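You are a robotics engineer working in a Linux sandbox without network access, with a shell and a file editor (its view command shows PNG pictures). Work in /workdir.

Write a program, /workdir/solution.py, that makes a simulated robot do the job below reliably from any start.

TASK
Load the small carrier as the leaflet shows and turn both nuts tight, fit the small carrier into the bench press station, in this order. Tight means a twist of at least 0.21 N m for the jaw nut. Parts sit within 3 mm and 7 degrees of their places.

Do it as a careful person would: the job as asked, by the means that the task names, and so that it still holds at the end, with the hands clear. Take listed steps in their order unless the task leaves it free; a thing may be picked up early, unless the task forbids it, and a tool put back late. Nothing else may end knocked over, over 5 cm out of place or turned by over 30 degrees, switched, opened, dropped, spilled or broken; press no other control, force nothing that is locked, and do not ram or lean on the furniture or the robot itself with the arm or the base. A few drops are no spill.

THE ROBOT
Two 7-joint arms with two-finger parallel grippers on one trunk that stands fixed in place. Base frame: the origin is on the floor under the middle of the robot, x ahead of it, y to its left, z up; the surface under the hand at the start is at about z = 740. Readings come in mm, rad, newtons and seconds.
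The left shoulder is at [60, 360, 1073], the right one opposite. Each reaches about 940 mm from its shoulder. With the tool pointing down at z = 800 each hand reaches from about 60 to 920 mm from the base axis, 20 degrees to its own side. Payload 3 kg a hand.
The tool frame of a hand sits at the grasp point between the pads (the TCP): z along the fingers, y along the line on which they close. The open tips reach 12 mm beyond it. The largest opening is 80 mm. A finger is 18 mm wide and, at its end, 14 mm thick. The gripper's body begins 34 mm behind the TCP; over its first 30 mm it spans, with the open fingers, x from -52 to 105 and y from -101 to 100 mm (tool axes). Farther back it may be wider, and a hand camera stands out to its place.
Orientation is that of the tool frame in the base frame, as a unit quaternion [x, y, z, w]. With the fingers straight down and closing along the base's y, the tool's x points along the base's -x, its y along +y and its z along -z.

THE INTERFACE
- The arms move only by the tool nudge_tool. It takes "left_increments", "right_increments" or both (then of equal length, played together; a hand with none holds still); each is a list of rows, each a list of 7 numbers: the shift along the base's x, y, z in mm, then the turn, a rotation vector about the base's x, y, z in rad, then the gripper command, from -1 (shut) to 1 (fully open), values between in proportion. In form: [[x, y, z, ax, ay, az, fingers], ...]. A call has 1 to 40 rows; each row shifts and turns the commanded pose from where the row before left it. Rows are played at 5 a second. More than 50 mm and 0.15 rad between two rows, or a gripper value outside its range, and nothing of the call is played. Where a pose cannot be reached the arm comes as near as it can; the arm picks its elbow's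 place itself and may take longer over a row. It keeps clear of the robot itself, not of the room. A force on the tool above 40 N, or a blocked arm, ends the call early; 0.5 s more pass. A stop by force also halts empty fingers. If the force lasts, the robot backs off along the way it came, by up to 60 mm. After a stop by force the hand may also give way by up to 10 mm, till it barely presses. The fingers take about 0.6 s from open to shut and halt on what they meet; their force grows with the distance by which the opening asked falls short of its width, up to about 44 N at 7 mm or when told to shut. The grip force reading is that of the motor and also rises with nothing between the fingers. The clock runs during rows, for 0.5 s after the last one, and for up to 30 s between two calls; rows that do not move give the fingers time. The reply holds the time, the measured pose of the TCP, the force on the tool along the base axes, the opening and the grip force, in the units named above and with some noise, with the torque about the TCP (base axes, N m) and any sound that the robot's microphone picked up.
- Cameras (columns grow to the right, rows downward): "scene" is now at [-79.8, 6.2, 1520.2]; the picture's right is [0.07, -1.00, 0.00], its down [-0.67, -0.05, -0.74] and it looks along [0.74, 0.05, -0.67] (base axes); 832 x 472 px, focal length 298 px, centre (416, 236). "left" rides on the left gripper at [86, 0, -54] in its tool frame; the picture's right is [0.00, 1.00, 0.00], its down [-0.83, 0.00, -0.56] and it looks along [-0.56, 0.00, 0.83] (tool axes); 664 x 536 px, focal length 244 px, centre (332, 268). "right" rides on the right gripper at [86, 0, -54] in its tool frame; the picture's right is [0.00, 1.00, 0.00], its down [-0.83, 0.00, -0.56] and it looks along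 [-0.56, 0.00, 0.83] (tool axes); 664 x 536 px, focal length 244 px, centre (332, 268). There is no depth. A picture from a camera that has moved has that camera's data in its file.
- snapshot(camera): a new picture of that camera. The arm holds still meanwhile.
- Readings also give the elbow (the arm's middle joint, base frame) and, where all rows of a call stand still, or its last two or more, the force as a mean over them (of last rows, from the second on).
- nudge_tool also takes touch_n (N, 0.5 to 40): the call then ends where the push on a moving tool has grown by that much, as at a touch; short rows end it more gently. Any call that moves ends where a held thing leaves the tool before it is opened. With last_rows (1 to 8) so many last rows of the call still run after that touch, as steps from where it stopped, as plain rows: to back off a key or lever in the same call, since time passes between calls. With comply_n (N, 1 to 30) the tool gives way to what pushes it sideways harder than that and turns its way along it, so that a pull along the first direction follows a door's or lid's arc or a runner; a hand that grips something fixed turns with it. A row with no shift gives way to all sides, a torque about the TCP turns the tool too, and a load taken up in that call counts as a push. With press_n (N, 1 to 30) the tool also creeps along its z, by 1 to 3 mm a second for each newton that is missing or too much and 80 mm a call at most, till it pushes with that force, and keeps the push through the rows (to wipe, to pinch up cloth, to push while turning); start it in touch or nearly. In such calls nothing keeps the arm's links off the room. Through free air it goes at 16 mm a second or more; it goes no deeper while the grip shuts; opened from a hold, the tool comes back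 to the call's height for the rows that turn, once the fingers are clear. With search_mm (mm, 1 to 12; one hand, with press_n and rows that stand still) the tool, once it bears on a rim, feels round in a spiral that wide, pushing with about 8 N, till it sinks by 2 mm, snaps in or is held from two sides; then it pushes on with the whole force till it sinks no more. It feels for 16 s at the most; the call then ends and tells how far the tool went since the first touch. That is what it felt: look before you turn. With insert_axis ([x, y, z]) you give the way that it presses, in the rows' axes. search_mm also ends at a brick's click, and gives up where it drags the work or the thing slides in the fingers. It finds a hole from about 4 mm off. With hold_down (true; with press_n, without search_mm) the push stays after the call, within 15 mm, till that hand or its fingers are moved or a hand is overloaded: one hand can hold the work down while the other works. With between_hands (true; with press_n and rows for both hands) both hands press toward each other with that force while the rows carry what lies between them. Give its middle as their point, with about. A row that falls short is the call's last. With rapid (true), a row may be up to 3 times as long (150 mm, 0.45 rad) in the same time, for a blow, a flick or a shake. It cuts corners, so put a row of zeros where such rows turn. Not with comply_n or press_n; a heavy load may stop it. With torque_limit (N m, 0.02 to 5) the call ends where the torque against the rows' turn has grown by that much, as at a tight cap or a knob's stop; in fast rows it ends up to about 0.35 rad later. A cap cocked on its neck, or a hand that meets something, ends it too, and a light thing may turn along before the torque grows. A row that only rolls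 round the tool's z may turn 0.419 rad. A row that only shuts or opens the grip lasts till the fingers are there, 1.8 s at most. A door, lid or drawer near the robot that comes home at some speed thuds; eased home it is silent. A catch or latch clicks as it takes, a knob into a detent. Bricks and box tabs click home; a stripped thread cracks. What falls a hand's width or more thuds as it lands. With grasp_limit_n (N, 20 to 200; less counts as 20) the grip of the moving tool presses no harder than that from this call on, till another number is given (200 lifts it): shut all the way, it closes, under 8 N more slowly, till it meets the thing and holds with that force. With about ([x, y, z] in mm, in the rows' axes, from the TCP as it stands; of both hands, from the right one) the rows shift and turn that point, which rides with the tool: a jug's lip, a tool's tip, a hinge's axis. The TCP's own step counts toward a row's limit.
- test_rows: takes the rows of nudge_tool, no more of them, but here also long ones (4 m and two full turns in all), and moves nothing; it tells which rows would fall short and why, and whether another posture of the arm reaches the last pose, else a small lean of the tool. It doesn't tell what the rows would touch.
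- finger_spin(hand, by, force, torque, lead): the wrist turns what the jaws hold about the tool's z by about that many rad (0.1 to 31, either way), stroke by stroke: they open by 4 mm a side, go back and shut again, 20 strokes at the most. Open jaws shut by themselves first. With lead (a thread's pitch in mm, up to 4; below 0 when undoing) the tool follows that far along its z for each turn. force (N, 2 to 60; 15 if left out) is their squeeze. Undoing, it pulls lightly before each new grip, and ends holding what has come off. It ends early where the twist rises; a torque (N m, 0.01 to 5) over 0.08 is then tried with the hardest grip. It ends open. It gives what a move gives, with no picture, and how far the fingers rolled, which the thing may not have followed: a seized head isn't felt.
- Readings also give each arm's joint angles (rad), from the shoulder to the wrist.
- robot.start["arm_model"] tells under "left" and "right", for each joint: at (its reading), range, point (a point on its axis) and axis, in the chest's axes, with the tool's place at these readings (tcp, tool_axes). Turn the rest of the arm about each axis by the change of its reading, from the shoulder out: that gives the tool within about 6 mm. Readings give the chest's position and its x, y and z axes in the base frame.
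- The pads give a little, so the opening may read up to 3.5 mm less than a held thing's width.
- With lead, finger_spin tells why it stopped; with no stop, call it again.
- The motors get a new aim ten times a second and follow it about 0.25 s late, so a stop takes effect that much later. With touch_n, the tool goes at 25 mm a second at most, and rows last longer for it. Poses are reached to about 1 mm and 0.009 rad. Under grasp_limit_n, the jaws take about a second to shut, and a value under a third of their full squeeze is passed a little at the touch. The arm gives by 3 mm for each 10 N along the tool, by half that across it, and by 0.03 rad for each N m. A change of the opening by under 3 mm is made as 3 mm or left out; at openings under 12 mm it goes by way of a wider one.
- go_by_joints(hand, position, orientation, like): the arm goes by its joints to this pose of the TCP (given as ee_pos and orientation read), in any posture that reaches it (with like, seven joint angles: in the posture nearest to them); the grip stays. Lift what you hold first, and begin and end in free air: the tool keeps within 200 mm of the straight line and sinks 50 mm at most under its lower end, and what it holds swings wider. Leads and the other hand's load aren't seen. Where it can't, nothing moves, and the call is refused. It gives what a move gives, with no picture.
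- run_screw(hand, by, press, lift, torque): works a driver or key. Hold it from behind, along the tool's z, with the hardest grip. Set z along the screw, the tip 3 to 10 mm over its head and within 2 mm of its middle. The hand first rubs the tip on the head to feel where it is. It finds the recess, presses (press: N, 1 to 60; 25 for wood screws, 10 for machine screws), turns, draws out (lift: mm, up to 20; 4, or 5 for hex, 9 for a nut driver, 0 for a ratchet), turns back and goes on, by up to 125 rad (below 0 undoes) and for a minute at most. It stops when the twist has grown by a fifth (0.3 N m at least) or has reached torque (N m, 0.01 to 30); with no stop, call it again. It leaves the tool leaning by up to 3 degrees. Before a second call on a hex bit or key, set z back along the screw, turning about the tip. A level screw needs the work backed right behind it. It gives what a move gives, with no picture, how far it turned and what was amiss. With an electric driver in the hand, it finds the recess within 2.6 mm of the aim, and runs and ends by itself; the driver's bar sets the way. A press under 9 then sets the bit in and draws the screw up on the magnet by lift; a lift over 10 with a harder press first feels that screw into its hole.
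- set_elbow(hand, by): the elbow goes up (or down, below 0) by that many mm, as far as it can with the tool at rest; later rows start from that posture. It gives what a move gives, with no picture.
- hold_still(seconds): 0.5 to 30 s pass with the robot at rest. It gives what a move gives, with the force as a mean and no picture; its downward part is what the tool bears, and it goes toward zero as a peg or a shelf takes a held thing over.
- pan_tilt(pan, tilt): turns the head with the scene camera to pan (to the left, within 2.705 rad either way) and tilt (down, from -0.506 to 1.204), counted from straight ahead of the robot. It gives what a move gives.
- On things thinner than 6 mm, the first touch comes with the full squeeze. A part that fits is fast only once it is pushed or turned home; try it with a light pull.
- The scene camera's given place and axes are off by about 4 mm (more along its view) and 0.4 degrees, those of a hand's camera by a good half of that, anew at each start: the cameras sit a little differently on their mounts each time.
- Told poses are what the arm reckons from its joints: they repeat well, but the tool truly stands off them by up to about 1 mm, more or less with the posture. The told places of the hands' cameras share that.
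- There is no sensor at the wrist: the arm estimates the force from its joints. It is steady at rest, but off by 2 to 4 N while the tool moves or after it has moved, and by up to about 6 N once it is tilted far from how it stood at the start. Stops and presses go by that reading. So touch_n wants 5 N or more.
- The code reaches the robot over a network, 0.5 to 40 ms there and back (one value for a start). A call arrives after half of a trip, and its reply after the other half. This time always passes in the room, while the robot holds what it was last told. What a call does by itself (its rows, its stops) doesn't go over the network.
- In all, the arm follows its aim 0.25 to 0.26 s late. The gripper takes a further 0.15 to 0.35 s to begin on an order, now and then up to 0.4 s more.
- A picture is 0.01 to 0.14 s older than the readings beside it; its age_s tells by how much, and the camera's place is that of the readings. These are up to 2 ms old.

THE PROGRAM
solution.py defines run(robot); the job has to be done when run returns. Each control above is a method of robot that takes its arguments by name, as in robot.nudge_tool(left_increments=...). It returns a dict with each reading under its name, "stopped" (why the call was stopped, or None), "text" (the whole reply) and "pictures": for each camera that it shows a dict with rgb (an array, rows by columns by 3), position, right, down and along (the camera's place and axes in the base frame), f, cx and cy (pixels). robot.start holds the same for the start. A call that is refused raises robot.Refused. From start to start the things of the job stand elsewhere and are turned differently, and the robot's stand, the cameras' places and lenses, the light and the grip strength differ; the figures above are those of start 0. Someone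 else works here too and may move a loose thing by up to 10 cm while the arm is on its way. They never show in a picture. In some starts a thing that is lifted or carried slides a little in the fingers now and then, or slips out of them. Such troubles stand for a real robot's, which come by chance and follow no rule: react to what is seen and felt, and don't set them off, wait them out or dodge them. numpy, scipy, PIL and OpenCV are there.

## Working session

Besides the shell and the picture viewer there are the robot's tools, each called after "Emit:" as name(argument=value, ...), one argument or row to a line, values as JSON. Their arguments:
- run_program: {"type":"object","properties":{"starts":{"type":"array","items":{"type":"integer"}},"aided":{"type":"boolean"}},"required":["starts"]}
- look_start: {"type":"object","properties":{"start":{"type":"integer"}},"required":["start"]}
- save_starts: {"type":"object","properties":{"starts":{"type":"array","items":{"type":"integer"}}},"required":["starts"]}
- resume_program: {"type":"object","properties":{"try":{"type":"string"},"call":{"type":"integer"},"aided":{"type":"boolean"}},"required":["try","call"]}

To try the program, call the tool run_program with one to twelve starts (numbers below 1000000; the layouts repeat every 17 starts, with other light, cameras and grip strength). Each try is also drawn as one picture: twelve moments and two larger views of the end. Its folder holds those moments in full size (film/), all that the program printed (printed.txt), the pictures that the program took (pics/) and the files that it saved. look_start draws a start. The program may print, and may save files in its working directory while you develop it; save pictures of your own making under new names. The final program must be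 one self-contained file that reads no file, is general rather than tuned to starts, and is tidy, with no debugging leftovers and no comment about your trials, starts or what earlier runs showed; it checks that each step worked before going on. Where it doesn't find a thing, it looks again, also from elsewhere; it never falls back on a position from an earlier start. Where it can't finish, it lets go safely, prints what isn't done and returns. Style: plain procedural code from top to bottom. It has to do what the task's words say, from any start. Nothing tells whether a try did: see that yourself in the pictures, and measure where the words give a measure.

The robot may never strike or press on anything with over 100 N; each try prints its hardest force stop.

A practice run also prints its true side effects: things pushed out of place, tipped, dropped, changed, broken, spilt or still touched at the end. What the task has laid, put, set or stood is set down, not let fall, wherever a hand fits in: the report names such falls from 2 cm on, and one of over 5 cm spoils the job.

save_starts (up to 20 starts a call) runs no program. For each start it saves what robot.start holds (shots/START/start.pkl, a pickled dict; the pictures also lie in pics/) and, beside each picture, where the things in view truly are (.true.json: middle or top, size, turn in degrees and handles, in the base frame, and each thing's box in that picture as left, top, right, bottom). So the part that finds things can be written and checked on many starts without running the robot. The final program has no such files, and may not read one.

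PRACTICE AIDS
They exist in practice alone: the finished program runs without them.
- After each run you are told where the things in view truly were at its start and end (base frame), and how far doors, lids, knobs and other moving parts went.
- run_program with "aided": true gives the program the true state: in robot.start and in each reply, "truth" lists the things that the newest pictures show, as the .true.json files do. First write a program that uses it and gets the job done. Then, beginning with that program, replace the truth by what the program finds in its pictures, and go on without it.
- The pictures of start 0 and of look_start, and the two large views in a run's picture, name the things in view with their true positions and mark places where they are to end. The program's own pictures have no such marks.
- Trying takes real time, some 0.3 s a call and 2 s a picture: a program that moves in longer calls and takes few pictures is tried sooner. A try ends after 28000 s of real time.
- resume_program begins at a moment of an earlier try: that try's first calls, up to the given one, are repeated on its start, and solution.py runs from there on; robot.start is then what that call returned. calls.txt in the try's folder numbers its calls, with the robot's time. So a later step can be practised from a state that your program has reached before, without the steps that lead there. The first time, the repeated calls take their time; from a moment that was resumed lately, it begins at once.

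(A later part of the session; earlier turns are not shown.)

```bash
cd /workdir && cat src/c_motion.py src/z_debug.py
```

```text
# ---------------------------------------------------------------- arms

rig = {"opening": {}, "lens": {}}
TRAVEL_HEIGHT = 900.0


def reading(hand, name):
    return rig["readings"][f"{hand}_{name}"]


def tool_pose(hand):
    pose = shift(*reading(hand, "ee_pos"))
    pose[:3, :3] = Rotation.from_quat(reading(hand, "orientation")).as_matrix()
    return pose


def bearing(hand, pose):
    x, y, _ = pose[:3, 3] - SHOULDER[hand]
    return np.degrees(np.arctan2(y, x))


def middle_yaw(hand, pose):
    """The tool's yaw at which the wrist is in the middle of its range."""
    return bearing(hand, pose) - 45 * SIDE[hand]


def coordinates(hand, pose):
    """A tool pose as place, lean and yaw, with the yaw counted within the wrist's range."""
    yaw, middle = yaw_of(pose @ DOWN), middle_yaw(hand, pose)
    lean = Rotation.from_matrix((pose @ DOWN @ turn(z=-yaw))[:3, :3]).as_rotvec(degrees=True)
    return np.array([*pose[:3, 3], *lean[:2], middle + wrapped(yaw - middle)])


def pose_from(x, y, z, lean_x, lean_y, yaw):
    return shift(x, y, z) @ turn(lean_x, lean_y) @ turn(z=yaw) @ DOWN


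def spare_reach(hand, pose):
    """How much farther the arm could stretch with the tool at this pose."""
    to_shoulder = SHOULDER[hand] - moved(pose, (0, 0, -207))
    along = to_shoulder @ pose[:3, 2]
    return 719 - np.hypot(np.linalg.norm(to_shoulder - along * pose[:3, 2]) - 88, along)


def within_reach(hand, pose):
    """The pose, leaned toward the shoulder as far as is needed and raised so that no finger dips."""
    outward = turn(z=bearing(hand, pose))
    for lean in np.arange(0, 30, 0.5):
        leaned = outward @ turn(y=-lean) @ outward.T @ pose
        leaned[:3, 3] = pose[:3, 3] + (0, 0, 0.7 * lean)
        if spare_reach(hand, leaned) > 3:
            return leaned
    raise RuntimeError(f"a place is out of the {hand} hand's reach")


def play(hand, steps, **options):
    """Plays rows of shifts and turns. Returns whether they ran to their end."""
    rows = [[*map(float, step), rig["opening"][hand] / 40 - 1] for step in steps]
    for first in range(0, len(rows), 40):
        rig["readings"] = rig["robot"].nudge_tool(**{f"{hand}_increments": rows[first:first + 40]}, **options)
        if rig["readings"]["stopped"]:
            return False
    return True


def move(hand, *poses, step=45.0, swing=8.0, **options):
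    """Takes the tool through poses, by at most step mm and swing degrees a row."""
    last, steps = tool_pose(hand), []
    for pose in poses:
        start = coordinates(hand, last)
        way = coordinates(hand, pose) - start
        count = int(max(np.linalg.norm(way[:3]) / step, np.linalg.norm(way[3:]) / swing)) + 1
        for k in range(1, count + 1):
            now = pose_from(*(start + way * k / count))
            steps.append([*(now - last)[:3, 3], *Rotation.from_matrix(now[:3, :3] @ last[:3, :3].T).as_rotvec()])
            last = now
    return play(hand, steps, **options)


def rise(hand, by, step=10.0):
    return move(hand, shift(z=by) @ tool_pose(hand), step=step)


def sink_to(hand, pose, heights=(5, 2.5, 0)):
    """Comes down to a pose in short stages, each of which makes up for what the one before it missed."""
    for height in heights:
        move(hand, shift(z=height) @ pose, step=5)


def travel(hand, pose, opening=None):
    """Goes to a pose by way of a height that clears everything on the bench."""
    if opening is not None:
        rig["opening"][hand] = opening
    here = tool_pose(hand)
    if apart(here, pose) < 15 and abs(wrapped(yaw_of(here @ DOWN) - yaw_of(pose @ DOWN))) < 15:
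        return move(hand, pose, step=20)
    over = [shift(z=TRAVEL_HEIGHT - end[2, 3]) @ end for end in (here, pose)]
    return move(hand, *[top for top, end in zip(over, (here, pose)) if end[2, 3] < TRAVEL_HEIGHT], pose, step=35)


def park(hand):
    travel(hand, pose_from(480, 360 * SIDE[hand], 1000, 0, 0, 0), 80)


def grip(hand, opening, **options):
    rig["opening"][hand] = opening
    play(hand, np.zeros((2, 6)), **options)


def holding(hand, width):
    return rig["opening"][hand] == 0 and abs(reading(hand, "grip_width") - width) < 3


def pause(seconds=0.5):
    rig["readings"] = rig["robot"].hold_still(seconds=seconds)


def look(hand):
    """A view from a hand's camera. The first one with open fingers also calibrates it."""
    pause()
    picture = rig["robot"].snapshot(camera=hand)["pictures"][hand]
    opening = reading(hand, "grip_width")
    told = Rotation.from_matrix(np.stack([picture[axis] for axis in ("right", "down", "along")], 1))
    tool = shift(*reading(hand, "ee_pos"))
    tool[:3, :3] = told.as_matrix() @ LENS[:3, :3].T
    view = {"rgb": np.asarray(picture["rgb"], np.float32), "f": picture["f"], "tool": tool,
            "centre": np.array([picture["cx"], picture["cy"]]),
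            "solids": placed(finger_solids(opening), tool)["solids"]}
    if hand not in rig["lens"] and opening > 75:
        lens, share = lens_pose(view, tool, opening)
        if share > 0.8:
            rig["lens"][hand] = lens
    view["camera"] = tool @ rig["lens"].get(hand, LENS)
    return view


def behind(view, *things):
    """The view, with things (shape, pose) added to what may hide something."""
    return dict(view, solids=view["solids"] + [solid for thing in things for solid in placed(*thing)["solids"]])


# ---- development hooks
import pickle as _pk, traceback as _tb, sys as _sys
np.set_printoptions(precision=1, suppress=True, linewidth=200)
_D = {"log": [], "truth": [], "depth": 0, "n": 0, "calls": 0}
_TN = {"dowel": "carrier dowel", "side plate": "side plate", "pad": "nylon pad", "head": "finned head", "jaw": "clamp jaw",
       "guide": "short guide", "drift": "guide drift", "nut": "jaw nut"}


def _p(pose):
    return "(%.1f %.1f %.1f y%.1f t%.1f)" % (*pose[:3, 3], yaw_of(pose), tilt_of(pose))


def _say(*a):
    print("%6.1f c%d" % (rig["readings"]["t"], _D["calls"]), *a)


def _true(kind, pose):
    name = _TN.get(kind, "small carrier")
    L = [t for t in _D["truth"] if t["name"] == name]
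    if not L:
        return ""
    at = moved(pose, (-49.5, 0, 49)) if name == "small carrier" else pose[:3, 3]
    t = min(L, key=lambda t: np.linalg.norm(t["centre"][:2] - at[:2]))
    return "| true-est %s z %s yaw %s tilt %s" % (t["centre"][:2] - at[:2], t["foot_top_z"], t["yaw"] + 90, t["tilt"])


def _kind(shape):
    return next((k for k, s in SHAPES.items() if s is shape), "stack")


class _Robot:
    def __init__(s, r):
        s.r, s.start, s.Refused = r, r.start, r.Refused

    def __getattr__(s, name):
        def call(**k):
            out = getattr(s.r, name)(**k)
            _D["calls"] += 1
            if name == "snapshot":
                _D["truth"] = out.get("truth", [])
            elif name == "nudge_tool":
                h = "left" if "left_increments" in k else "right"
                opts = {a: b for a, b in k.items() if "incre" not in a}
                extra = [l for l in out["text"].split("\n") if l and not l.startswith(("left_", "right_", "t:", "chest", "head pan", "truth", "stopped", "left joints", "right joints"))]
                if out["stopped"] or opts or extra or (len(k[h + "_increments"]) == 2 and not np.any(np.array(k[h + "_increments"])[:, :6])) or _sys._getframe(2).f_code.co_name == "roll":
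                    print("%6.1f c%d" % (out["t"], _D["calls"]), "  ", h[0], _sys._getframe(3).f_code.co_name, opts, np.array(out[h + "_ee_pos"]), "F", out[h + "_ft_force"], "Tz", out[h + "_ft_torque"][2],
                          "w", out[h + "_grip_width"], out[h + "_gripper_force"], "STOP " + out["stopped"].split(":")[-1][:45] if out["stopped"] else "", [e[:110] for e in extra] or "")
            return out
        return call


def _wrap(name):
    inner = globals()[name]

    def outer(view, shape, *a, **k):
        _D["depth"] += 1
        try:
            out = inner(view, shape, *a, **k)
        finally:
            _D["depth"] -= 1
        if _D["depth"] == 0 and _sys._getframe(1).f_code.co_name != "lens_pose":
            pose, share = out
            kind = _kind(shape)
            _say("  #%d" % _D["calls"], _sys._getframe(1).f_code.co_name, kind, _p(pose), "share %.2f" % share,
                 _true(kind, pose) if kind in _TN or kind in ("stack", "carrier") else "")
            _D["log"].append(dict(call=_D["calls"], by=_sys._getframe(1).f_code.co_name, kind=kind, pose=pose, share=share, args=a, loaded=dict(loaded), bench=dict(bench),
                                  view={k: v for k, v in view.items() if k not in ("rgb", "maps", "solids")}, truth=_D["truth"], r={k: v for k, v in rig["readings"].items() if k not in ("pictures", "text", "truth")}))
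        return out
    globals()[name] = outer


for _n in ("fit", "search", "search_level"):
    _wrap(_n)


def _announce(name):
    inner = globals()[name]

    def outer(*a, **k):
        _say("==", name, *[x for x in a[:2] if isinstance(x, str)])
        _D.setdefault("states", {})[_D["calls"]] = (name, a, dict(bench), dict(loaded), dict(rig["lens"]), dict(rig["opening"]))
        return inner(*a, **k)
    globals()[name] = outer


for _n in ("load", "bring_to_work_place", "tighten_nuts", "run_down", "tighten", "carry_to_press", "push_home", "draw_closer", "find_part", "find_carrier", "fit_into_press"):
    _announce(_n)
_sink = sink_to


def sink_to(hand, pose):
    _sink(hand, pose)
    _say("   sunk err", coordinates(hand, tool_pose(hand)) - coordinates(hand, pose))


_run = run


def run(robot):
    try:
        _run(_Robot(robot))
        _say("RETURNED")
    except Exception:
        _tb.print_exc(limit=-3, file=_sys.stdout)
        for c in ("left", "right", "scene"):
            robot.snapshot(camera=c)
    finally:
        _pk.dump((_D["log"], _D.get("states")), open("log.pkl", "wb"))
```

```bash
cd /workdir && cat src/d_task.py
```

```text
# ---------------------------------------------------------------- the job's things
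# A part is gripped across its own x, with the camera on the side of its y.
# grip: the TCP over the part's bottom; width and opening: the fingers on it and clear of it;
# entry: how far over its seat it first meets the stack; rest: how far over it the hand lets go.

PARTS = {
    "dowel": dict(grip=(0, 0, 24), width=11, opening=30, entry=9, rest=0, round=True),
    "pad": dict(grip=(0, 5, 13.5), width=51, opening=70, entry=17, rest=5.5, round=False),
    "side plate": dict(grip=(0, 0, 43), width=4.6, opening=22, entry=16, rest=0, round=False),
    "head": dict(grip=(0, 0, 50), width=45.5, opening=66, entry=29, rest=0, round=False),
    "jaw": dict(grip=(0, 0, 13), width=35.5, opening=54, entry=24, rest=0, round=False),
    "nut": dict(grip=(0, 0, 15), width=29, opening=48, entry=7, rest=0, round=True),
    "guide": dict(grip=(0, 0, 43), width=11, opening=28, entry=24, rest=0, round=True),
    "drift": dict(grip=(0, 0, 31), width=15, opening=32, entry=13, rest=0, round=True),
}
BOARDS = {"left": "head board", "right": "jaw board"}

# The leaflet's order: name, kind, hand, place on that hand's board, seat in the carrier (x, y, z, yaw).
STACK = [
    ("left dowel", "dowel", "left", (-105, 30, 4), (0, 32, 3, 20)),
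    ("right dowel", "dowel", "left", (-105, 75, 4), (0, -32, 3, 160)),
    ("nylon pad", "pad", "left", (60, -62, 14), (0, 0, 12, 0)),
    ("far side plate", "side plate", "left", (-45, -50, 4), (43.5, 0, 3, 0)),
    ("near side plate", "side plate", "left", (-45, 50, 4), (-43.5, 0, 3, 0)),
    ("finned head", "head", "left", (60, 62, 14), (0, 0, 20, 0)),
    ("clamp jaw", "jaw", "right", (62, 0, 18), (0, 0, 74, 180)),
    ("left nut", "nut", "right", (-5.5, -40, 18), (0, 66, 91, 180)),
    ("right nut", "nut", "right", (-5.5, 40, 18), (0, -66, 91, 180)),
]
TOOLS = [
    ("left guide", "guide", "right", (-65, 66, 4), (0, 18, 60, 180)),
    ("right guide", "guide", "right", (-65, 22, 4), (0, -18, 60, 180)),
    ("left drift", "drift", "right", (-65, -22, 5), (0, 18, 87, 180)),
    ("right drift", "drift", "right", (-65, -66, 5), (0, -18, 87, 180)),
]
NUTS = ["left nut", "right nut"]
JAW_AT_NUTS = 31.0
JAW_TOP = 84.0
PITCH = 1.25
TWIST = 0.28
BED = 30.0

ACROSS = turn(z=-90) @ DOWN
BY_BLOCK = shift(-66, 0, 25) @ DOWN
BY_BAR = shift(-107, 0, 24.5) @ turn(y=-20) @ DOWN
BY_CAP = shift(-151, 0, 28) @ turn(y=-30) @ DOWN
BY_JAW = shift(0, 0, 87.5) @ ACROSS
ON_BED_EDGE = shift(-73.5, 0, BED) @ turn(y=-10.2) @ shift(-30.5, 0, 0)

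bench = {}
loaded = {}


def stack(without=None):
    """The shape of the carrier with what has been loaded."""
    return joined(SHAPES["carrier"],
                  *[placed(SHAPES[kind], seat) for name, (kind, seat) in loaded.items() if name != without])


# ---------------------------------------------------------------- finding things

def overviews(hand, guess):
    """Views from above of the surroundings of a pose, each from another place."""
    for aside_x, aside_y in ((0, 0), (-70, 80), (-70, -80), (-130, 0)):
        x, y = min(guess[0, 3] - 30, 690) + aside_x, guess[1, 3] + aside_y
        travel(hand, within_reach(hand, pose_from(x, y, 975, 0, 14, 0)), 80 if rig["opening"][hand] else None)
        yield look(hand)


def find(hand, name, shape, guess, radius, least):
    """Finds something large that stands level within radius of guess."""
    for view in overviews(hand, guess):
        pose, share = search_level(view, shape, guess, radius, range(-44, 45, 4))
        if share > least:
            pose[2, 3] = guess[2, 3]
            return pose
    raise RuntimeError(f"the {name} was not found")


def find_carrier(hand):
    bench["carrier"] = find(hand, "carrier", stack(), bench["carrier"], 150, 0.55)


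def follow_carrier(view, without=None):
    """Brings the carrier's pose up to date from a close view. Returns whether it was seen."""
    pose, share = search_level(view, stack(without), bench["carrier"], 6, (-2, 0, 2))
    if share > 0.5:
        bench["carrier"] = upright(*pose[:2, 3], TABLE, yaw_of(pose))
    return share > 0.5


def over_carrier(hand, place, opening):
    """Takes the open hand to a place given in the carrier's axes, and makes sure that the carrier is there."""
    for _ in range(5):
        before = bench["carrier"]
        travel(hand, within_reach(hand, before @ place), opening)
        view = look(hand)
        if not follow_carrier(view):
            find_carrier(hand)
        elif apart(before @ place, bench["carrier"] @ place) < 4:
            move(hand, within_reach(hand, shift(z=-4) @ bench["carrier"] @ place), step=5)
            return
    raise RuntimeError("the carrier can't be seen clearly")


def survey():
    for hand, name, x, y, least in (("right", "jaw board", 720, -180, 0.85), ("left", "head board", 720, 360, 0.75),
                                    ("left", "press", 940, 90, 0.75), ("left", "carrier", 720, 90, 0.6)):
        bench[name] = find(hand, name, SHAPES[name], upright(x, y, TABLE), 150, least)
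        if hand == "right":
            park(hand)


def find_part(hand, name, kind, guess):
    """Finds a part that is not where it was expected."""
    board = (SHAPES[BOARDS[hand]], bench[BOARDS[hand]])
    yaws = [0] if PARTS[kind]["round"] else range(-88, 89, 8)
    for view in overviews(hand, guess):
        pose, share = search_level(behind(view, board), SHAPES[kind], guess, 120, yaws)
        if share > 0.62:
            return upright(*pose[:2, 3], guess[2, 3], yaw_of(pose))
    raise RuntimeError(f"the {name} was not found")


def over_part(hand, name, kind, pose):
    """Takes the open hand over a part and returns the part's pose as seen from there."""
    part = PARTS[kind]
    for _ in range(6):
        travel(hand, within_reach(hand, shift(z=32) @ pose @ shift(*part["grip"]) @ ACROSS), part["opening"])
        view = behind(look(hand), (SHAPES[BOARDS[hand]], bench[BOARDS[hand]]))
        seen, share = search_level(view, SHAPES[kind], pose, 14, [0] if part["round"] else range(-9, 10, 3))
        seen = upright(*seen[:2, 3], pose[2, 3], yaw_of(pose if part["round"] else seen))
        if share < 0.55:
            pose = find_part(hand, name, kind, pose)
        elif apart(seen, pose) > 5:
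            pose = seen
        else:
            return seen
    raise RuntimeError(f"the {name} can't be seen clearly")


# ---------------------------------------------------------------- loading

def draw_closer(hand, jaw, by):
    """Hooks both fingers behind a jaw that lies too far off to be gripped, and draws it closer."""
    outward = jaw if abs(wrapped(yaw_of(jaw) - bearing(hand, jaw))) < 90 else jaw @ turn(z=180)
    hook = outward @ shift(31, 0, 17.5) @ turn(y=-35) @ turn(z=180) @ DOWN
    travel(hand, shift(z=30) @ hook, 44)
    if not move(hand, hook, step=6, touch_n=10):
        rise(hand, 1.5)
    move(hand, shift(*-(by + 6) * outward[:3, 0]) @ tool_pose(hand), step=4, touch_n=30)
    move(hand, shift(*5 * outward[:3, 0]) @ tool_pose(hand), shift(z=40) @ hook, step=12)
    return shift(*-by * outward[:3, 0]) @ jaw


def as_held(tool, pose):
    """A part's pose in the tool frame once the fingers have centred and squared it."""
    seen = inverse(tool) @ pose
    pitch = np.degrees(np.arctan2(-seen[0, 2], -seen[2, 2]))
    return shift(seen[0, 3], 0, seen[2, 3]) @ turn(y=pitch) @ inverse(ACROSS)


def pick(hand, name, kind, pose):
    """Takes up a part. Returns where it stood and its pose in the tool frame."""
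    part = PARTS[kind]
    for _ in range(5):
        pose = over_part(hand, name, kind, pose)
        grasp = within_reach(hand, pose @ shift(*part["grip"]) @ ACROSS)
        room = (inverse(bench[BOARDS[hand]]) @ pose)[0, 3] - JAW_AT_NUTS
        if kind == "jaw" and tilt_of(grasp @ DOWN) > 1 and room > 5:
            pose = draw_closer(hand, pose, room)
            continue
        move(hand, shift(z=26) @ grasp, step=6)
        move(hand, grasp, step=10, touch_n=8)
        if tool_pose(hand)[2, 3] < grasp[2, 3] + 3:
            grip(hand, 0)
            if holding(hand, part["width"]):
                held = as_held(tool_pose(hand), pose)
                rise(hand, 25)
                return pose, held
            grip(hand, part["opening"])
        rise(hand, 35)
    raise RuntimeError(f"the {name} could not be gripped")


def seen_in_hand(view, kind, held):
    """A held part's pose in the tool frame: as it was gripped, unless the picture shows that it has slid."""
    tool = view["tool"]
    pose, share = fit(view, SHAPES[kind], tool @ held, (0.2, 0.5, 0.3, 0.5, 0.7, 0.2))
    poses = [tool @ turn(y=pitch) @ held for pitch in range(-15, 16, 3)]
    slid, slid_share = search(view, SHAPES[kind], poses, (tool[:3, 2], tool[:3, 0]), (10, 2), (0.3, 1.5, 2, 3, 1.5, 0.5))
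    if slid_share > max(share + 0.12, 0.55):
        return inverse(tool) @ slid
    return inverse(tool) @ pose if share > 0.5 else held


def line_up(hand, kind, seat, held):
    """Holds a part just over its seat, true to it by sight. Returns its pose in the tool frame, or None if lost."""
    part = PARTS[kind]
    entrance = shift(z=part["entry"]) @ seat
    for _ in range(5):
        before = shift(z=11) @ bench["carrier"] @ entrance @ inverse(held)
        travel(hand, before)
        if not holding(hand, part["width"]):
            return None
        view = look(hand)
        held = seen_in_hand(behind(view, (stack(), bench["carrier"])), kind, held)
        if not follow_carrier(behind(view, (SHAPES[kind], view["tool"] @ held))):
            find_carrier(hand)
            continue
        hover = bench["carrier"] @ entrance @ inverse(held)
        if apart(hover, before) < 4 and abs(tilt_of(hover @ DOWN) - tilt_of(before @ DOWN)) < 2:
            sink_to(hand, shift(z=2) @ hover)
            return held
    raise RuntimeError("the carrier can't be seen clearly")


def insert(hand, kind, seat, held, circling):
    """Lowers a lined-up part onto its seat, circling by that many mm as it enters. Returns whether it got there."""
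    def height():
        return (tool_pose(hand) @ held)[2, 3] - TABLE - seat[2, 3] - PARTS[kind]["rest"]

    if circling:
        turns = np.arange(25) * np.pi / 3.5
        radii = circling * np.minimum(1, np.minimum(turns, turns[::-1]) / 2)
        path_down = np.stack([radii * np.cos(turns), radii * np.sin(turns), np.linspace(0, -5, 25)], 1)
        play(hand, np.hstack([np.diff(path_down, axis=0), np.zeros((24, 3))]), touch_n=14)
    move(hand, shift(z=-height() - 2) @ tool_pose(hand), step=3, touch_n=7)
    if height() > 2:
        play(hand, np.zeros((12, 6)), press_n=9)
    return height() < 2.5


def seated(hand, kind, seat):
    """Whether the picture shows a part on its seat."""
    view = look(hand)
    follow_carrier(behind(view, (SHAPES[kind], bench["carrier"] @ seat)))
    view, place = behind(view, (stack(), bench["carrier"])), bench["carrier"] @ seat
    pose, share = search(view, SHAPES[kind], [place], (place[:3, 2], place[:3, 0]), (3, 1), (0.5, 0.4, 3, 1, 1, 1))
    return share > 0.55 and abs(pose[2, 3] - place[2, 3]) < 2.5


def load(name, kind, hand, place, seat):
    part, seat = PARTS[kind], upright(*seat)
    pose = bench[BOARDS[hand]] @ upright(*place, yaw_of(seat))
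    pose, held = pick(hand, name, kind, pose)
    for circling in (0, 1.3, 2, 2.8):
        held = line_up(hand, kind, seat, held)
        if held is None:
            raise RuntimeError(f"the {name} slipped out of the fingers")
        if insert(hand, kind, seat, held, circling):
            break
    else:
        raise RuntimeError(f"the {name} would not go into its seat")
    if part["rest"]:
        rise(hand, 1.5)
    grip(hand, part["width"] + 11)
    rise(hand, 30)
    if not seated(hand, kind, seat):
        raise RuntimeError(f"the {name} does not sit on its seat")
    loaded[name] = (kind, seat)


# ---------------------------------------------------------------- the carrier on the bench

def take_hold(grasp, width, opening, above=40):
    """Grips the carrier with the left hand."""
    for _ in range(3):
        over_carrier("left", shift(z=above) @ grasp, opening)
        target = within_reach("left", bench["carrier"] @ grasp)
        move("left", target, step=10, touch_n=8)
        if tool_pose("left")[2, 3] < target[2, 3] + 3:
            grip("left", 0)
            if holding("left", width):
                return
            grip("left", opening)
        rise("left", above)
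    raise RuntimeError("the carrier could not be gripped")


def bring_to_work_place():
    """Sets the carrier square before the press, where both hands can work on it."""
    place = bench["press"] @ shift(-320)
    for _ in range(4):
        if apart(bench["carrier"], place) < 15 and abs(wrapped(yaw_of(bench["carrier"]) - yaw_of(place))) < 6:
            return
        grasp, width = (BY_BAR, 27.5) if "finned head" in loaded else (BY_BLOCK, 31.5)
        take_hold(grasp, width, 56)
        goal = place @ inverse(bench["carrier"]) @ tool_pose("left")
        rise("left", 6, step=3)
        move("left", shift(z=6) @ goal, step=12, swing=3)
        move("left", goal, step=3, touch_n=12)
        grip("left", 56)
        bench["carrier"] = place
        over_carrier("left", shift(z=60) @ grasp, 56)
    raise RuntimeError("the carrier could not be brought before the press")


# ---------------------------------------------------------------- nuts

def roll(angle, swing, lead=0.0, **options):
    """Turns the right tool about the vertical, following a thread of that lead."""
    count = int(abs(angle) / swing) + 1
    return play("right", [[0, 0, lead * angle / 360 / count, 0, 0, np.radians(angle / count)]] * count, **options)


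def around_nut(name):
    """Puts the open fingers round a nut, with the wrist wound back. Returns the nut's gap to the jaw."""
    def grasp():
        centre = bench["carrier"] @ loaded[name][1] @ shift(*PARTS["nut"]["grip"])
        return pose_from(*centre[:3, 3], 0, 0, middle_yaw("right", centre) + 150)

    if apart(tool_pose("right"), grasp()) > 5:
        over_carrier("right", inverse(bench["carrier"]) @ shift(z=30) @ grasp(), PARTS["nut"]["opening"])
        move("right", grasp(), step=10, touch_n=8)
    else:
        roll((coordinates("right", grasp()) - coordinates("right", tool_pose("right")))[5], 23)
    view = look("right")
    if not follow_carrier(view, without=name):
        raise RuntimeError("the carrier can't be seen clearly")
    seat = loaded[name][1]
    pose, share = search(behind(view, (stack(without=name), bench["carrier"])), SHAPES["nut"], [bench["carrier"] @ seat],
                         [(0, 0, 1), (0, 0, 0)], (4, 0), (0.4, 0.4, 3, 0.1, 0.1, 0.1))
    if share < 0.5:
        raise RuntimeError(f"the {name} is not on its stud")
    loaded[name] = ("nut", upright(*seat[:2, 3], max(pose[2, 3] - TABLE, JAW_TOP)))
    if np.linalg.norm((grasp() - tool_pose("right"))[:3, 3]) > 0.9:
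        move("right", grasp())
    return pose[2, 3] - TABLE - JAW_TOP


def run_down(name):
    """Runs a nut down to just over the jaw; any farther, and one nut alone would tip the jaw."""
    for _ in range(12):
        gap = around_nut(name)
        if gap < 1.3:
            return
        angle = min(300, (gap - 0.8) / PITCH * 360)
        grip("right", 0)
        roll(-angle, 23, PITCH)
        grip("right", PARTS["nut"]["opening"])
        loaded[name] = ("nut", shift(z=-angle / 360 * PITCH) @ loaded[name][1])
    raise RuntimeError(f"the {name} does not run down")


def tighten(name):
    """Turns a nut till it resists, and on till the fingers slip. Returns whether it was tight from the start."""
    around_nut(name)
    grip("right", 0)
    start, idle, twists = tool_pose("right"), reading("right", "ft_torque")[2], [0.0]
    resists = not roll(-280, 8, PITCH, torque_limit=TWIST)
    turned = coordinates("right", start)[5] - coordinates("right", tool_pose("right"))[5]
    for _ in range(6 if resists and turned < 270 else 0):
        roll(-4, 5)
        twists.append(reading("right", "ft_torque")[2])
    grip("right", PARTS["nut"]["opening"])
    idle = (idle + reading("right", "ft_torque")[2]) / 2
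    return resists and turned < 30 and max(twists) - idle > TWIST


def tighten_nuts():
    park("right")
    bring_to_work_place()
    take_hold(BY_CAP, 39.5, 60)
    for name in NUTS:
        run_down(name)
    tight = 0
    for name in NUTS[::-1] * 7:
        tight = tight + 1 if tighten(name) else 0
        if tight == 2:
            break
    else:
        raise RuntimeError("the nuts do not get tight")
    rise("right", 60, step=20)
    grip("left", 60)
    rise("left", 50)
    park("left")


# ---------------------------------------------------------------- the press

def carry_to_press():
    """Lifts the carrier by its jaw and sets its nose on the edge of the press's bed."""
    over_carrier("left", shift(z=25) @ BY_JAW, 52)
    if not move("left", shift(z=-3) @ bench["carrier"] @ BY_JAW, step=4, touch_n=6):
        rise("left", 1.5)
    grip("left", 0)
    if not holding("left", PARTS["jaw"]["width"]):
        raise RuntimeError("the carrier could not be gripped")
    grasp = inverse(bench["carrier"]) @ tool_pose("left")
    rest = bench["press"] @ ON_BED_EDGE
    rise("left", 15, step=3)
    move("left", bench["press"] @ shift(-240, 0, 15) @ grasp, shift(-60, 0, 7) @ rest @ grasp, shift(z=7) @ rest @ grasp,
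         step=8, swing=1.5)
    move("left", shift(z=-3) @ rest @ grasp, step=2, touch_n=12)
    grip("left", 52)
    move("left", tool_pose("left") @ shift(z=-55), step=12)
    bench["carrier"] = rest


def seen_at_press():
    """Looks at the carrier and the press together, and returns the carrier's pose in the press's axes."""
    travel("left", bench["press"] @ shift(-235, 0, 190) @ turn(y=-5) @ DOWN, 80)
    view = look("left")
    poses = [bench["carrier"] @ turn(z=yaw) for yaw in (-4, -2, 0, 2, 4)]
    pose, share = search(view, stack(), poses, bench["press"][:3, :2].T, (12, 12), (4, 4, 0.7, 0.2, 0.5, 3))
    if share < 0.5:
        raise RuntimeError("the carrier can't be seen clearly")
    press, share = fit(behind(view, (stack(), pose)), SHAPES["press"], bench["press"], (2, 2, 0.7, 0.1, 0.1, 0.3))
    bench["carrier"] = pose
    if share > 0.6:
        bench["press"] = upright(*press[:2, 3], TABLE, yaw_of(press))
    return inverse(bench["press"]) @ pose


def push_home():
    """Takes the carrier by its handle, levels it and slides it to the stop."""
    target = bench["carrier"] @ BY_BAR
    travel("left", shift(-15, 0, 45) @ target, 52)
    move("left", shift(-10, 0, 30) @ target, step=10)
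    move("left", target, step=8, touch_n=8)
    grip("left", 0)
    if not holding("left", 27.5):
        raise RuntimeError("the carrier's handle could not be gripped")
    start = (inverse(bench["press"]) @ bench["carrier"])[0, 3]
    move("left", bench["press"] @ shift(start, 0, BED + 1.5) @ BY_BAR, step=3, swing=1)
    move("left", bench["press"] @ shift(7, 0, BED + 1) @ BY_BAR, step=5, touch_n=15)
    stop = (inverse(bench["press"]) @ tool_pose("left") @ inverse(BY_BAR))[0, 3]
    for back in (1, 2):
        move("left", bench["press"] @ shift(stop - back, 0, BED) @ BY_BAR)
    grip("left", 52)
    move("left", shift(-25, 0, 60) @ tool_pose("left"), step=12)
    bench["carrier"] = bench["press"] @ shift(z=BED)


def fit_into_press():
    park("right")
    carry_to_press()
    seen_at_press()
    push_home()
    seen_at_press()


# ---------------------------------------------------------------- the job

def run(robot):
    rig.update(robot=robot, readings=robot.start, opening={"left": 80, "right": 80})
    survey()
    bring_to_work_place()
    for step in STACK:
        if step[0] == "clamp jaw":
            park("left")
        load(*step)
    tighten_nuts()
    for step in TOOLS:
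        load(*step)
    fit_into_press()
    park("left")
```

Emit:
run_program(
  starts=[25,32,18,20],
  aided=true,
)

```text
start 25: the program ran to its end; ended at 760 s after 504 calls; force stops 0; side effects: none; picture: runs/018_start25/film.png
truly, at the start (base frame, mm): small carrier middle [677.0, 41.0, 789.0], turned -93.0 degrees; carrier dowel middle [615.0, 440.0, 757.0], turned -73.0 degrees; side plate middle [679.0, 433.0, 767.0], turned -73.0 degrees; carrier dowel middle [628.0, 396.0, 757.0], turned -73.0 degrees; side plate middle [708.0, 337.0, 767.0], turned -73.0 degrees; nylon pad middle [812.0, 356.0, 758.0], turned -73.0 degrees; finned head middle [776.0, 475.0, 781.0], turned -73.0 degrees; clamp jaw middle [873.0, -210.0, 763.0], turned -112.0 degrees; short guide middle [779.0, -102.0, 764.0], turned -112.0 degrees; guide drift middle [746.0, -183.0, 761.0], turned -112.0 degrees; short guide middle [762.0, -142.0, 764.0], turned -112.0 degrees; guide drift middle [730.0, -224.0, 761.0], turned -112.0 degrees; jaw nut middle [825.0, -148.0, 765.0], turned -112.0 degrees; jaw nut middle [795.0, -222.0, 765.0], turned -112.0 degrees; bench press station top [910.0, 90.0, 770.0], turned -90.0 degrees; jaw board middle [815.0, -187.0, 752.0], turned -112.0 degrees
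truly, at the end (base frame, mm): small carrier middle [779.0, 91.0, 799.0], turned -90.0 degrees; side plate middle [787.0, 91.0, 777.0], turned -90.0 degrees; nylon pad middle [833.0, 91.0, 772.0], turned -90.0 degrees; finned head middle [829.0, 91.0, 803.0], turned -90.0 degrees; clamp jaw middle [825.0, 91.0, 834.0], turned -90.0 degrees; short guide middle [825.0, 109.0, 836.0], turned -94.0 degrees; guide drift middle [820.0, 109.0, 859.0], turned -102.0 degrees; short guide middle [825.0, 73.0, 835.0], turned -91.0 degrees; guide drift middle [822.0, 72.0, 859.0], turned -105.0 degrees; jaw nut middle [823.0, 25.0, 847.0], turned -159.0 degrees; jaw nut middle [823.0, 157.0, 847.0], turned -129.0 degrees; jaw board middle [815.0, -187.0, 752.0], turned -112.0 degrees; head board middle [737.0, 398.0, 747.0], turned -73.0 degrees
.4 t0.1) share 0.91 | true-est [0.4 1.4] z [745.0, 778.0] yaw -22.0 tilt 0
 712.0 c472    r pick {'touch_n': 8} [ 730.1 -225.   776.8] F [1.5, 1.1, 2.4] Tz 0.06 w 32.0 0.1  
 713.3 c473    r pick {} [ 730.  -225.   776.5] F [1.2, 1.5, 2.5] Tz 0.05 w 15.0 26.4  
 718.6 c477   #477 seen_in_hand drift (639.7 71.3 851.2 y179.2 t0.5) share 0.74 | true-est [0.3 0.7] z [851.0, 884.0] yaw -1.0 tilt 0
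 718.6 c477   #477 seen_in_hand drift (639.6 70.4 851.4 y179.2 t1.8) share 0.74 | true-est [0.4 1.6] z [851.0, 884.0] yaw -1.0 tilt 0
 718.6 c477   #477 follow_carrier stack (639.5 89.0 739.6 y-1.0 t0.1) share 0.84 | true-est [-0.1  0. ] z [740.0, 838.0] yaw -1.0 tilt 0
 722.0 c480    sunk err [ 0.3 -0.1  0.5  0.  -0.4  0.2]
 723.7 c481    r insert {'touch_n': 7} [639.6  71.3 858.5] F [0.2, 1.2, 5.7] Tz 0.06 w 15.0 26.7  
 724.8 c482    r load {} [639.6  71.1 856.4] F [1.5, 1.4, 2.0] Tz 0.02 w 25.8 0.1  
 727.1 c485   #485 follow_carrier stack (639.4 89.0 739.3 y-0.8 t0.1) share 0.83 | true-est [0.1 0.3] z [740.0, 838.0] yaw -1.0 tilt 0
 727.1 c485   #485 seated drift (639.8 70.7 826.7 y179.2 t0.7) share 0.93 | true-est [-0.8  0.3] z [827.0, 860.0] yaw -1.0 tilt 0
 727.1 c485 == fit_into_press
 731.9 c486 == carry_to_press
 736.2 c489   #489 follow_carrier stack (638.8 89.7 740.1 y-0.6 t0.4) share 0.78 | true-est [0.5 0.1] z [740.0, 838.0] yaw -1.0 tilt 0
 740.0 c491    l carry_to_press {'touch_n': 6} [639.   90.2 826. ] F [-0.4, 0.4, -0.1] Tz 0.06 w 52.0 0.0 STOP  the force on the tool changed by as much as  
 742.1 c493    l carry_to_press {} [639.3  90.1 827.6] F [0.4, 0.1, -0.7] Tz 0.03 w 35.7 27.4  
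 750.0 c495    l carry_to_press {} [840.1  89.8 859.6] F [1.1, 0.5, 0.5] Tz 0.09 w 0.0 21.2 STOP  the held thing left the tool; the commanded  
 751.8 c496    l carry_to_press {'touch_n': 12} [840.2  89.9 854.4] F [0.7, 0.8, 0.5] Tz 0.01 w 0.0 20.8 STOP  the force on the tool changed by as much as  
 753.3 c497    l carry_to_press {} [840.8  90.4 856.1] F [2.4, 0.8, 3.1] Tz 0.07 w 52.0 0.0  
 758.8 c501   #501 seen_at_press stack (839.9 89.8 763.3 y3.7 t10.9) share 0.32 | true-est [-3.1  4.3] z [738.0, 860.0] yaw 0.0 tilt 7
Traceback (most recent call last):
  File "solution.py", line 1034, in outer
    return inner(*a, **k)
  File "solution.py", line 931, in fit_into_press
    seen_at_press()
    ~~~~~~~~~~~~~^^
  File "solution.py", line 900, in seen_at_press
    raise RuntimeError("the carrier can't be seen clearly")
RuntimeError: the carrier can't be seen clearly

start 32: the program ran to its end; ended at 634 s after 428 calls; force stops 0; side effects: none; picture: runs/018_start32/film.png
truly, at the start (base frame, mm): small carrier middle [707.0, 98.0, 789.0], turned -102.0 degrees; carrier dowel middle [664.0, 510.0, 757.0], turned -115.0 degrees; side plate middle [707.0, 462.0, 767.0], turned -115.0 degrees; carrier dowel middle [645.0, 470.0, 757.0], turned -115.0 degrees; side plate middle [665.0, 372.0, 767.0], turned -115.0 degrees; nylon pad middle [755.0, 316.0, 758.0], turned -115.0 degrees; finned head middle [808.0, 428.0, 781.0], turned -115.0 degrees; clamp jaw middle [868.0, -174.0, 763.0], turned -99.0 degrees; short guide middle [752.0, -90.0, 764.0], turned -99.0 degrees; guide drift middle [739.0, -177.0, 761.0], turned -99.0 degrees; short guide middle [746.0, -134.0, 764.0], turned -99.0 degrees; guide drift middle [733.0, -221.0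, 761.0], turned -99.0 degrees; jaw nut middle [808.0, -125.0, 765.0], turned -99.0 degrees; jaw nut middle [796.0, -204.0, 765.0], turned -99.0 degrees; bench press station top [910.0, 90.0, 770.0], turned -90.0 degrees
truly, at the end (base frame, mm): small carrier middle [593.0, 90.0, 789.0], turned -90.0 degrees; side plate middle [599.0, 90.0, 766.0], turned -90.0 degrees; side plate middle [686.0, 90.0, 766.0], turned -90.0 degrees; nylon pad middle [643.0, 90.0, 756.0], turned -90.0 degrees; finned head middle [643.0, 90.0, 787.0], turned -90.0 degrees; clamp jaw middle [643.0, 91.0, 819.0], turned -90.0 degrees; short guide middle [753.0, -90.0, 764.0], turned -96.0 degrees; guide drift middle [739.0, -177.0, 761.0], turned -99.0 degrees; short guide middle [746.0, -134.0, 764.0], turned -99.0 degrees; guide drift middle [732.0, -221.0, 761.0], turned -99.0 degrees; jaw nut middle [643.0, 24.0, 831.0], turned 171.0 degrees; jaw nut middle [642.0, 156.0, 831.0], turned -107.0 degrees; head board middle [727.0, 398.0, 747.0], turned -115.0 degrees; jaw board middle [807.0, -165.0, 752.0], turned -99.0 degrees
 c396    r tighten {} [642.8  25.  839.2] F [0.6, 0.1, -0.9] Tz 0.09 w 28.7 35.1  
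 595.9 c397    r tighten {} [642.8  25.  839.1] F [0.4, 0.0, -1.0] Tz -0.06 w 47.6 0.1  
 595.9 c397 == tighten left nut
 599.4 c400   #400 follow_carrier stack (642.2 91.0 740.0 y0.3 t0.2) share 0.80 | true-est [ 0.2 -0.9] z [740.0, 838.0] yaw 0.0 tilt 0
 602.4 c402    r around_nut {'touch_n': 8} [641.7 157.  839.6] F [0.8, -0.2, 2.3] Tz 0.17 w 47.6 0.0  
 603.4 c404   #404 follow_carrier stack (642.0 90.8 739.8 y0.2 t0.2) share 0.79 | true-est [ 0.4 -0.6] z [740.0, 838.0] yaw 0.0 tilt 0
 603.4 c404   #404 around_nut nut (641.9 157.5 824.4 y0.2 t0.1) share 0.83 | true-est [ 0.1 -0.5] z [824.0, 839.0] yaw 9.0 tilt 0
 605.9 c405    r tighten {} [641.7 157.2 839.8] F [-3.6, -2.0, 2.4] Tz -0.01 w 28.3 36.8  
 606.9 c406    r tighten {'torque_limit': 0.28} [642.  157.5 839.8] F [-0.7, 1.0, 1.6] Tz 0.07 w 28.3 37.4 STOP  the torque grew by the amount asked; the com 
 607.6 c407    r tighten {} [642.  157.4 839.8] F [0.6, 0.2, 2.4] Tz 0.3 w 28.3 37.1  
 608.3 c408    r tighten {} [642.  157.3 839.8] F [-0.4, 1.3, 2.3] Tz 0.29 w 28.3 36.7  
 609.1 c409    r tighten {} [642.1 157.3 839.8] F [-0.7, -0.3, 1.5] Tz 0.38 w 28.3 37.0  
 609.8 c410    r tighten {} [642.1 157.3 839.8] F [-0.2, -2.0, -0.6] Tz 0.36 w 28.3 37.4  
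 610.5 c411    r tighten {} [642.2 157.3 839.8] F [-0.6, 0.2, 1.9] Tz 0.37 w 28.3 36.9  
 611.2 c412    r tighten {} [642.2 157.2 839.8] F [0.3, 0.3, 0.3] Tz 0.24 w 28.3 36.8  
 612.6 c413    r tighten {} [642.2 157.2 839.8] F [-0.3, -0.8, 0.7] Tz -0.05 w 48.3 0.0  
 615.2 c415    l tighten_nuts {} [491.1  89.8 767.7] F [0.2, -0.9, 0.1] Tz 0.01 w 59.8 0.1  
 619.9 c417 == load left guide guide
 625.8 c420   #420 over_part guide (752.3 -89.6 744.0 y171.4 t0.0) share 0.85 | true-est [-0.3 -0.4] z [744.0, 784.0] yaw -9.0 tilt 0
 628.5 c422    r pick {'touch_n': 8} [752.7 -90.  786.8] F [-0.4, 1.5, 1.2] Tz 0.13 w 28.3 0.1  
 629.8 c423    r pick {} [752.8 -90.  786.7] F [-0.3, 1.4, 1.6] Tz 0.16 w 11.2 36.7  
 631.1 c424    r rise {} [752.9 -89.5 812.3] F [-0.3, -1.1, 1.0] Tz -0.02 w 0.0 26.1 STOP  the held thing left the tool; the commanded  
Traceback (most recent call last):
  File "solution.py", line 948, in run
    load(*step)
    ~~~~^^^^^^^
  File "solution.py", line 1034, in outer
    return inner(*a, **k)
  File "solution.py", line 742, in load
    raise RuntimeError(f"the {name} slipped out of the fingers")
RuntimeError: the left guide slipped out of the fingers

start 18: the program ran to its end; ended at 103 s after 74 calls; force stops 0; side effects: none; picture: runs/018_start18/film.png
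truly, at the start (base frame, mm): small carrier middle [653.0, 122.0, 789.0], turned -89.0 degrees; carrier dowel middle [652.0, 483.0, 757.0], turned -105.0 degrees; side plate middle [704.0, 444.0, 767.0], turned -105.0 degrees; carrier dowel middle [641.0, 440.0, 757.0], turned -105.0 degrees; side plate middle [678.0, 347.0, 767.0], turned -105.0 degrees; nylon pad middle [777.0, 309.0, 758.0], turned -105.0 degrees; finned head middle [808.0, 429.0, 781.0], turned -105.0 degrees; clamp jaw middle [769.0, -145.0, 763.0], turned -107.0 degrees; short guide middle [667.0, -45.0, 764.0], turned -107.0 degrees; guide drift middle [641.0, -129.0, 761.0], turned -107.0 degrees; short guide middle [654.0, -87.0, 764.0], turned -107.0 degrees; guide drift middle [628.0, -171.0, 761.0], turned -107.0 degrees; jaw nut middle [717.0, -87.0, 765.0], turned -107.0 degrees; jaw nut middle [693.0, -164.0, 765.0], turned -107.0 degrees; bench press station top [910.0, 90.0, 770.0], turned -90.0 degrees; jaw board middle [710.0, -127.0, 752.0], turned -107.0 degrees
truly, at the end (base frame, mm): small carrier middle [592.0, 89.0, 789.0], turned -90.0 degrees; carrier dowel middle [642.0, 57.0, 756.0], turned -90.0 degrees; side plate middle [704.0, 444.0, 767.0], turned -105.0 degrees; carrier dowel middle [641.0, 121.0, 756.0], turned -74.0 degrees; side plate middle [678.0, 347.0, 767.0], turned -105.0 degrees; nylon pad middle [721.0, 216.0, 752.0], turned -99.0 degrees; finned head middle [808.0, 429.0, 781.0], turned -105.0 degrees; clamp jaw middle [769.0, -145.0, 763.0], turned -107.0 degrees; short guide middle [667.0, -45.0, 764.0], turned -107.0 degrees; guide drift middle [641.0, -129.0, 761.0], turned -107.0 degrees; short guide middle [654.0, -87.0, 764.0], turned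 -107.0 degrees; guide drift middle [628.0, -171.0, 761.0], turned -107.0 degrees; jaw nut middle [717.0, -87.0, 765.0], turned -107.0 degrees; jaw nut middle [693.0, -164.0, 765.0], turned -107.0 degrees; bench press station top [910.0, 90.0, 770.0], turned -90.0 degrees; head board middle [734.0, 384.0, 747.0], turned -105.0 degrees
.9] F [-1.0, 0.3, 0.7] Tz 0.07 w 10.8 36.7 STOP  the force on the tool changed by as much as  
  58.2 c42    l load {} [640.5 122.5 766.9] F [-1.0, 0.5, 0.6] Tz 0.08 w 21.7 0.0  
  60.6 c45   #45 follow_carrier stack (640.9 89.9 739.7 y0.4 t0.0) share 0.84 | true-est [ 0.6 -0.5] z [740.0, 838.0] yaw 0.0 tilt 0
  60.6 c45   #45 seated dowel (640.8 122.0 743.1 y20.4 t0.4) share 0.94 | true-est [ 0.2 -1. ] z [743.0, 769.0] yaw 16.0 tilt 0
  60.6 c45 == load right dowel dowel
  67.1 c48   #48 over_part dowel (651.3 482.8 744.0 y145.2 t0.0) share 0.88 | true-est [0.7 0.2] z [744.0, 770.0] yaw -15.0 tilt 0
  69.9 c50    l pick {'touch_n': 8} [651.5 482.6 767.8] F [-0.7, -0.2, 1.6] Tz 0.13 w 29.8 0.1  
  71.2 c51    l pick {} [651.6 482.6 767.7] F [-0.5, -0.2, 1.3] Tz 0.13 w 10.8 36.4  
  78.2 c55   #55 seen_in_hand dowel (641.1 56.6 762.6 y160.4 t0.2) share 0.73 | true-est [-0.1  0.4] z [763.0, 789.0] yaw 0.0 tilt 1
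  78.2 c55   #55 seen_in_hand dowel (641.1 56.9 762.5 y160.4 t0.6) share 0.76 | true-est [-0.1  0.1] z [763.0, 789.0] yaw 0.0 tilt 1
  78.2 c55   #55 follow_carrier stack (641.1 89.1 739.6 y0.4 t0.1) share 0.85 | true-est [0.4 0.1] z [740.0, 838.0] yaw 0.0 tilt 0
  81.2 c58    sunk err [ 0.6  1.3 -0.  -0.5  0.3 -0.1]
  82.7 c59    l insert {'touch_n': 7} [641.7  57.6 766.8] F [0.4, 0.4, 4.8] Tz 0.18 w 10.8 36.5  
  84.4 c60    l load {} [641.7  57.7 766.9] F [1.7, 0.0, 1.4] Tz 0.16 w 22.0 0.0  
  86.8 c63   #63 follow_carrier stack (641.2 89.3 739.6 y0.4 t0.1) share 0.83 | true-est [ 0.2 -0. ] z [740.0, 838.0] yaw 0.0 tilt 0
  86.8 c63   #63 seated dowel (641.4 57.1 743.1 y160.4 t0.6) share 0.92 | true-est [ 0.6 -0.1] z [743.0, 769.0] yaw 0.0 tilt 0
  86.8 c63 == load nylon pad pad
  94.8 c66   #66 over_part pad (776.7 309.4 754.1 y-14.9 t0.0) share 0.98 | true-est [ 0.3 -0.4] z [754.0, 762.0] yaw -15.0 tilt 0
  97.6 c68    l pick {'touch_n': 8} [778.2 314.  767.6] F [-0.1, 0.0, -0.3] Tz 0.13 w 70.1 0.1  
  99.6 c69    l pick {} [778.2 314.  767.6] F [0.2, 0.2, -0.5] Tz 0.12 w 51.1 37.1  
 103.0 c71    l travel {} [700.2 188.5 900.1] F [-0.3, -0.6, 0.0] Tz 0.07 w 9.6 0.1 STOP  the held thing left the tool; the commanded  
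Traceback (most recent call last):
  File "solution.py", line 945, in run
    load(*step)
    ~~~~^^^^^^^
  File "solution.py", line 1034, in outer
    return inner(*a, **k)
  File "solution.py", line 742, in load
    raise RuntimeError(f"the {name} slipped out of the fingers")
RuntimeError: the nylon pad slipped out of the fingers

start 20: the program ran to its end; ended at 101 s after 74 calls; force stops 0; side effects: none; picture: runs/018_start20/film.png
truly, at the start (base frame, mm): small carrier middle [668.0, 92.0, 789.0], turned -86.0 degrees; carrier dowel middle [648.0, 437.0, 757.0], turned -98.0 degrees; side plate middle [705.0, 405.0, 767.0], turned -98.0 degrees; carrier dowel middle [642.0, 393.0, 757.0], turned -98.0 degrees; side plate middle [691.0, 305.0, 767.0], turned -98.0 degrees; nylon pad middle [794.0, 280.0, 758.0], turned -98.0 degrees; finned head middle [810.0, 402.0, 781.0], turned -98.0 degrees; clamp jaw middle [743.0, -135.0, 763.0], turned -98.0 degrees; short guide middle [626.0, -52.0, 764.0], turned -98.0 degrees; guide drift middle [614.0, -139.0, 761.0], turned -98.0 degrees; short guide middle [620.0, -95.0, 764.0], turned -98.0 degrees; guide drift middle [608.0, -182.0, 761.0], turned -98.0 degrees; jaw nut middle [682.0, -86.0, 765.0], turned -98.0 degrees; jaw nut middle [671.0, -165.0, 765.0], turned -98.0 degrees; bench press station top [910.0, 90.0, 770.0], turned -90.0 degrees; head board middle [743.0, 349.0, 747.0], turned -98.0 degrees
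truly, at the end (base frame, mm): small carrier middle [592.0, 89.0, 789.0], turned -90.0 degrees; carrier dowel middle [642.0, 57.0, 756.0], turned -90.0 degrees; side plate middle [705.0, 405.0, 767.0], turned -98.0 degrees; carrier dowel middle [642.0, 121.0, 756.0], turned -90.0 degrees; side plate middle [691.0, 305.0, 767.0], turned -98.0 degrees; nylon pad middle [795.0, 280.0, 758.0], turned -97.0 degrees; finned head middle [810.0, 402.0, 781.0], turned -98.0 degrees; clamp jaw middle [743.0, -135.0, 763.0], turned -98.0 degrees; short guide middle [626.0, -52.0, 764.0], turned -98.0 degrees; guide drift middle [614.0, -139.0, 761.0], turned -98.0 degrees; short guide middle [620.0, -95.0, 764.0], turned -98.0 degrees; guide drift middle [608.0, -182.0, 761.0], turned -98.0 degrees; jaw nut middle [682.0, -86.0, 765.0], turned -98.0 degrees; jaw nut middle [671.0, -165.0, 765.0], turned -98.0 degrees; bench press station top [910.0, 90.0, 770.0], turned -90.0 degrees; head board middle [743.0, 349.0, 747.0], turned -98.0 degrees
]
  56.2 c41    l insert {'touch_n': 7} [641.9 120.8 767. ] F [0.2, 1.2, 3.0] Tz -0.15 w 10.8 43.1  
  57.7 c42    l load {} [641.8 120.8 767. ] F [1.2, 0.4, -0.8] Tz -0.11 w 21.8 0.0  
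  60.0 c45   #45 follow_carrier stack (641.9 89.1 740.5 y0.1 t0.1) share 0.87 | true-est [-0.4 -0.1] z [740.0, 838.0] yaw 0.0 tilt 0
  60.0 c45   #45 seated dowel (642.2 121.3 743.3 y20.1 t0.8) share 0.95 | true-est [-0.2 -0.3] z [743.0, 769.0] yaw 0.0 tilt 0
  60.0 c45 == load right dowel dowel
  67.0 c48   #48 over_part dowel (649.0 437.0 744.0 y152.3 t0.1) share 0.90 | true-est [-1. -0.] z [744.0, 770.0] yaw -8.0 tilt 0
  69.7 c50    l pick {'touch_n': 8} [649.  437.1 768.5] F [1.8, 0.2, 0.5] Tz -0.04 w 29.7 0.1  
  71.2 c51    l pick {} [649.1 437.  768.6] F [1.9, 0.2, 0.6] Tz -0.06 w 10.8 42.7  
  77.9 c55   #55 seen_in_hand dowel (641.7 57.9 763.3 y160.4 t0.4) share 0.85 | true-est [0.3 0.1] z [763.0, 789.0] yaw 0.0 tilt 0
  77.9 c55   #55 seen_in_hand dowel (641.7 57.8 763.6 y160.4 t1.3) share 0.87 | true-est [0.3 0.2] z [763.0, 789.0] yaw 0.0 tilt 0
  77.9 c55   #55 follow_carrier stack (641.7 89.1 740.2 y0.2 t0.0) share 0.86 | true-est [-0.2  0.1] z [740.0, 838.0] yaw 0.0 tilt 0
  80.8 c58    sunk err [-0.1  0.3  0.2 -0.1  0.2  0.2]
  82.3 c59    l insert {'touch_n': 7} [642.1  57.3 767.6] F [-0.5, 1.2, 3.2] Tz 0.01 w 10.8 43.1  
  83.6 c60    l load {} [642.1  57.2 765.8] F [0.1, 1.0, 0.4] Tz -0.09 w 21.8 0.1  
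  85.9 c63   #63 follow_carrier stack (641.8 89.0 740.3 y0.2 t0.0) share 0.85 | true-est [-0.3  0.2] z [740.0, 838.0] yaw 0.0 tilt 0
  85.9 c63   #63 seated dowel (642.3 56.8 742.9 y160.2 t0.5) share 0.88 | true-est [-0.3  0.2] z [743.0, 769.0] yaw 0.0 tilt 0
  85.9 c63 == load nylon pad pad
  93.8 c66   #66 over_part pad (794.0 279.6 754.5 y-7.7 t0.1) share 0.99 | true-est [0.  0.4] z [754.0, 762.0] yaw -8.0 tilt 0
  96.6 c68    l pick {'touch_n': 8} [794.8 283.7 767. ] F [1.3, 0.0, -0.2] Tz -0.08 w 70.2 0.1  
  98.4 c69    l pick {} [794.8 283.9 767.8] F [1.6, 0.2, -0.7] Tz -0.3 w 51.0 42.9  
 100.8 c71    l travel {} [794.7 283.9 869. ] F [1.7, 0.0, -0.2] Tz -0.09 w 24.2 0.1 STOP  the held thing left the tool; the commanded  
Traceback (most recent call last):
  File "solution.py", line 945, in run
    load(*step)
    ~~~~^^^^^^^
  File "solution.py", line 1034, in outer
    return inner(*a, **k)
  File "solution.py", line 742, in load
    raise RuntimeError(f"the {name} slipped out of the fingers")
RuntimeError: the nylon pad slipped out of the fingers
```

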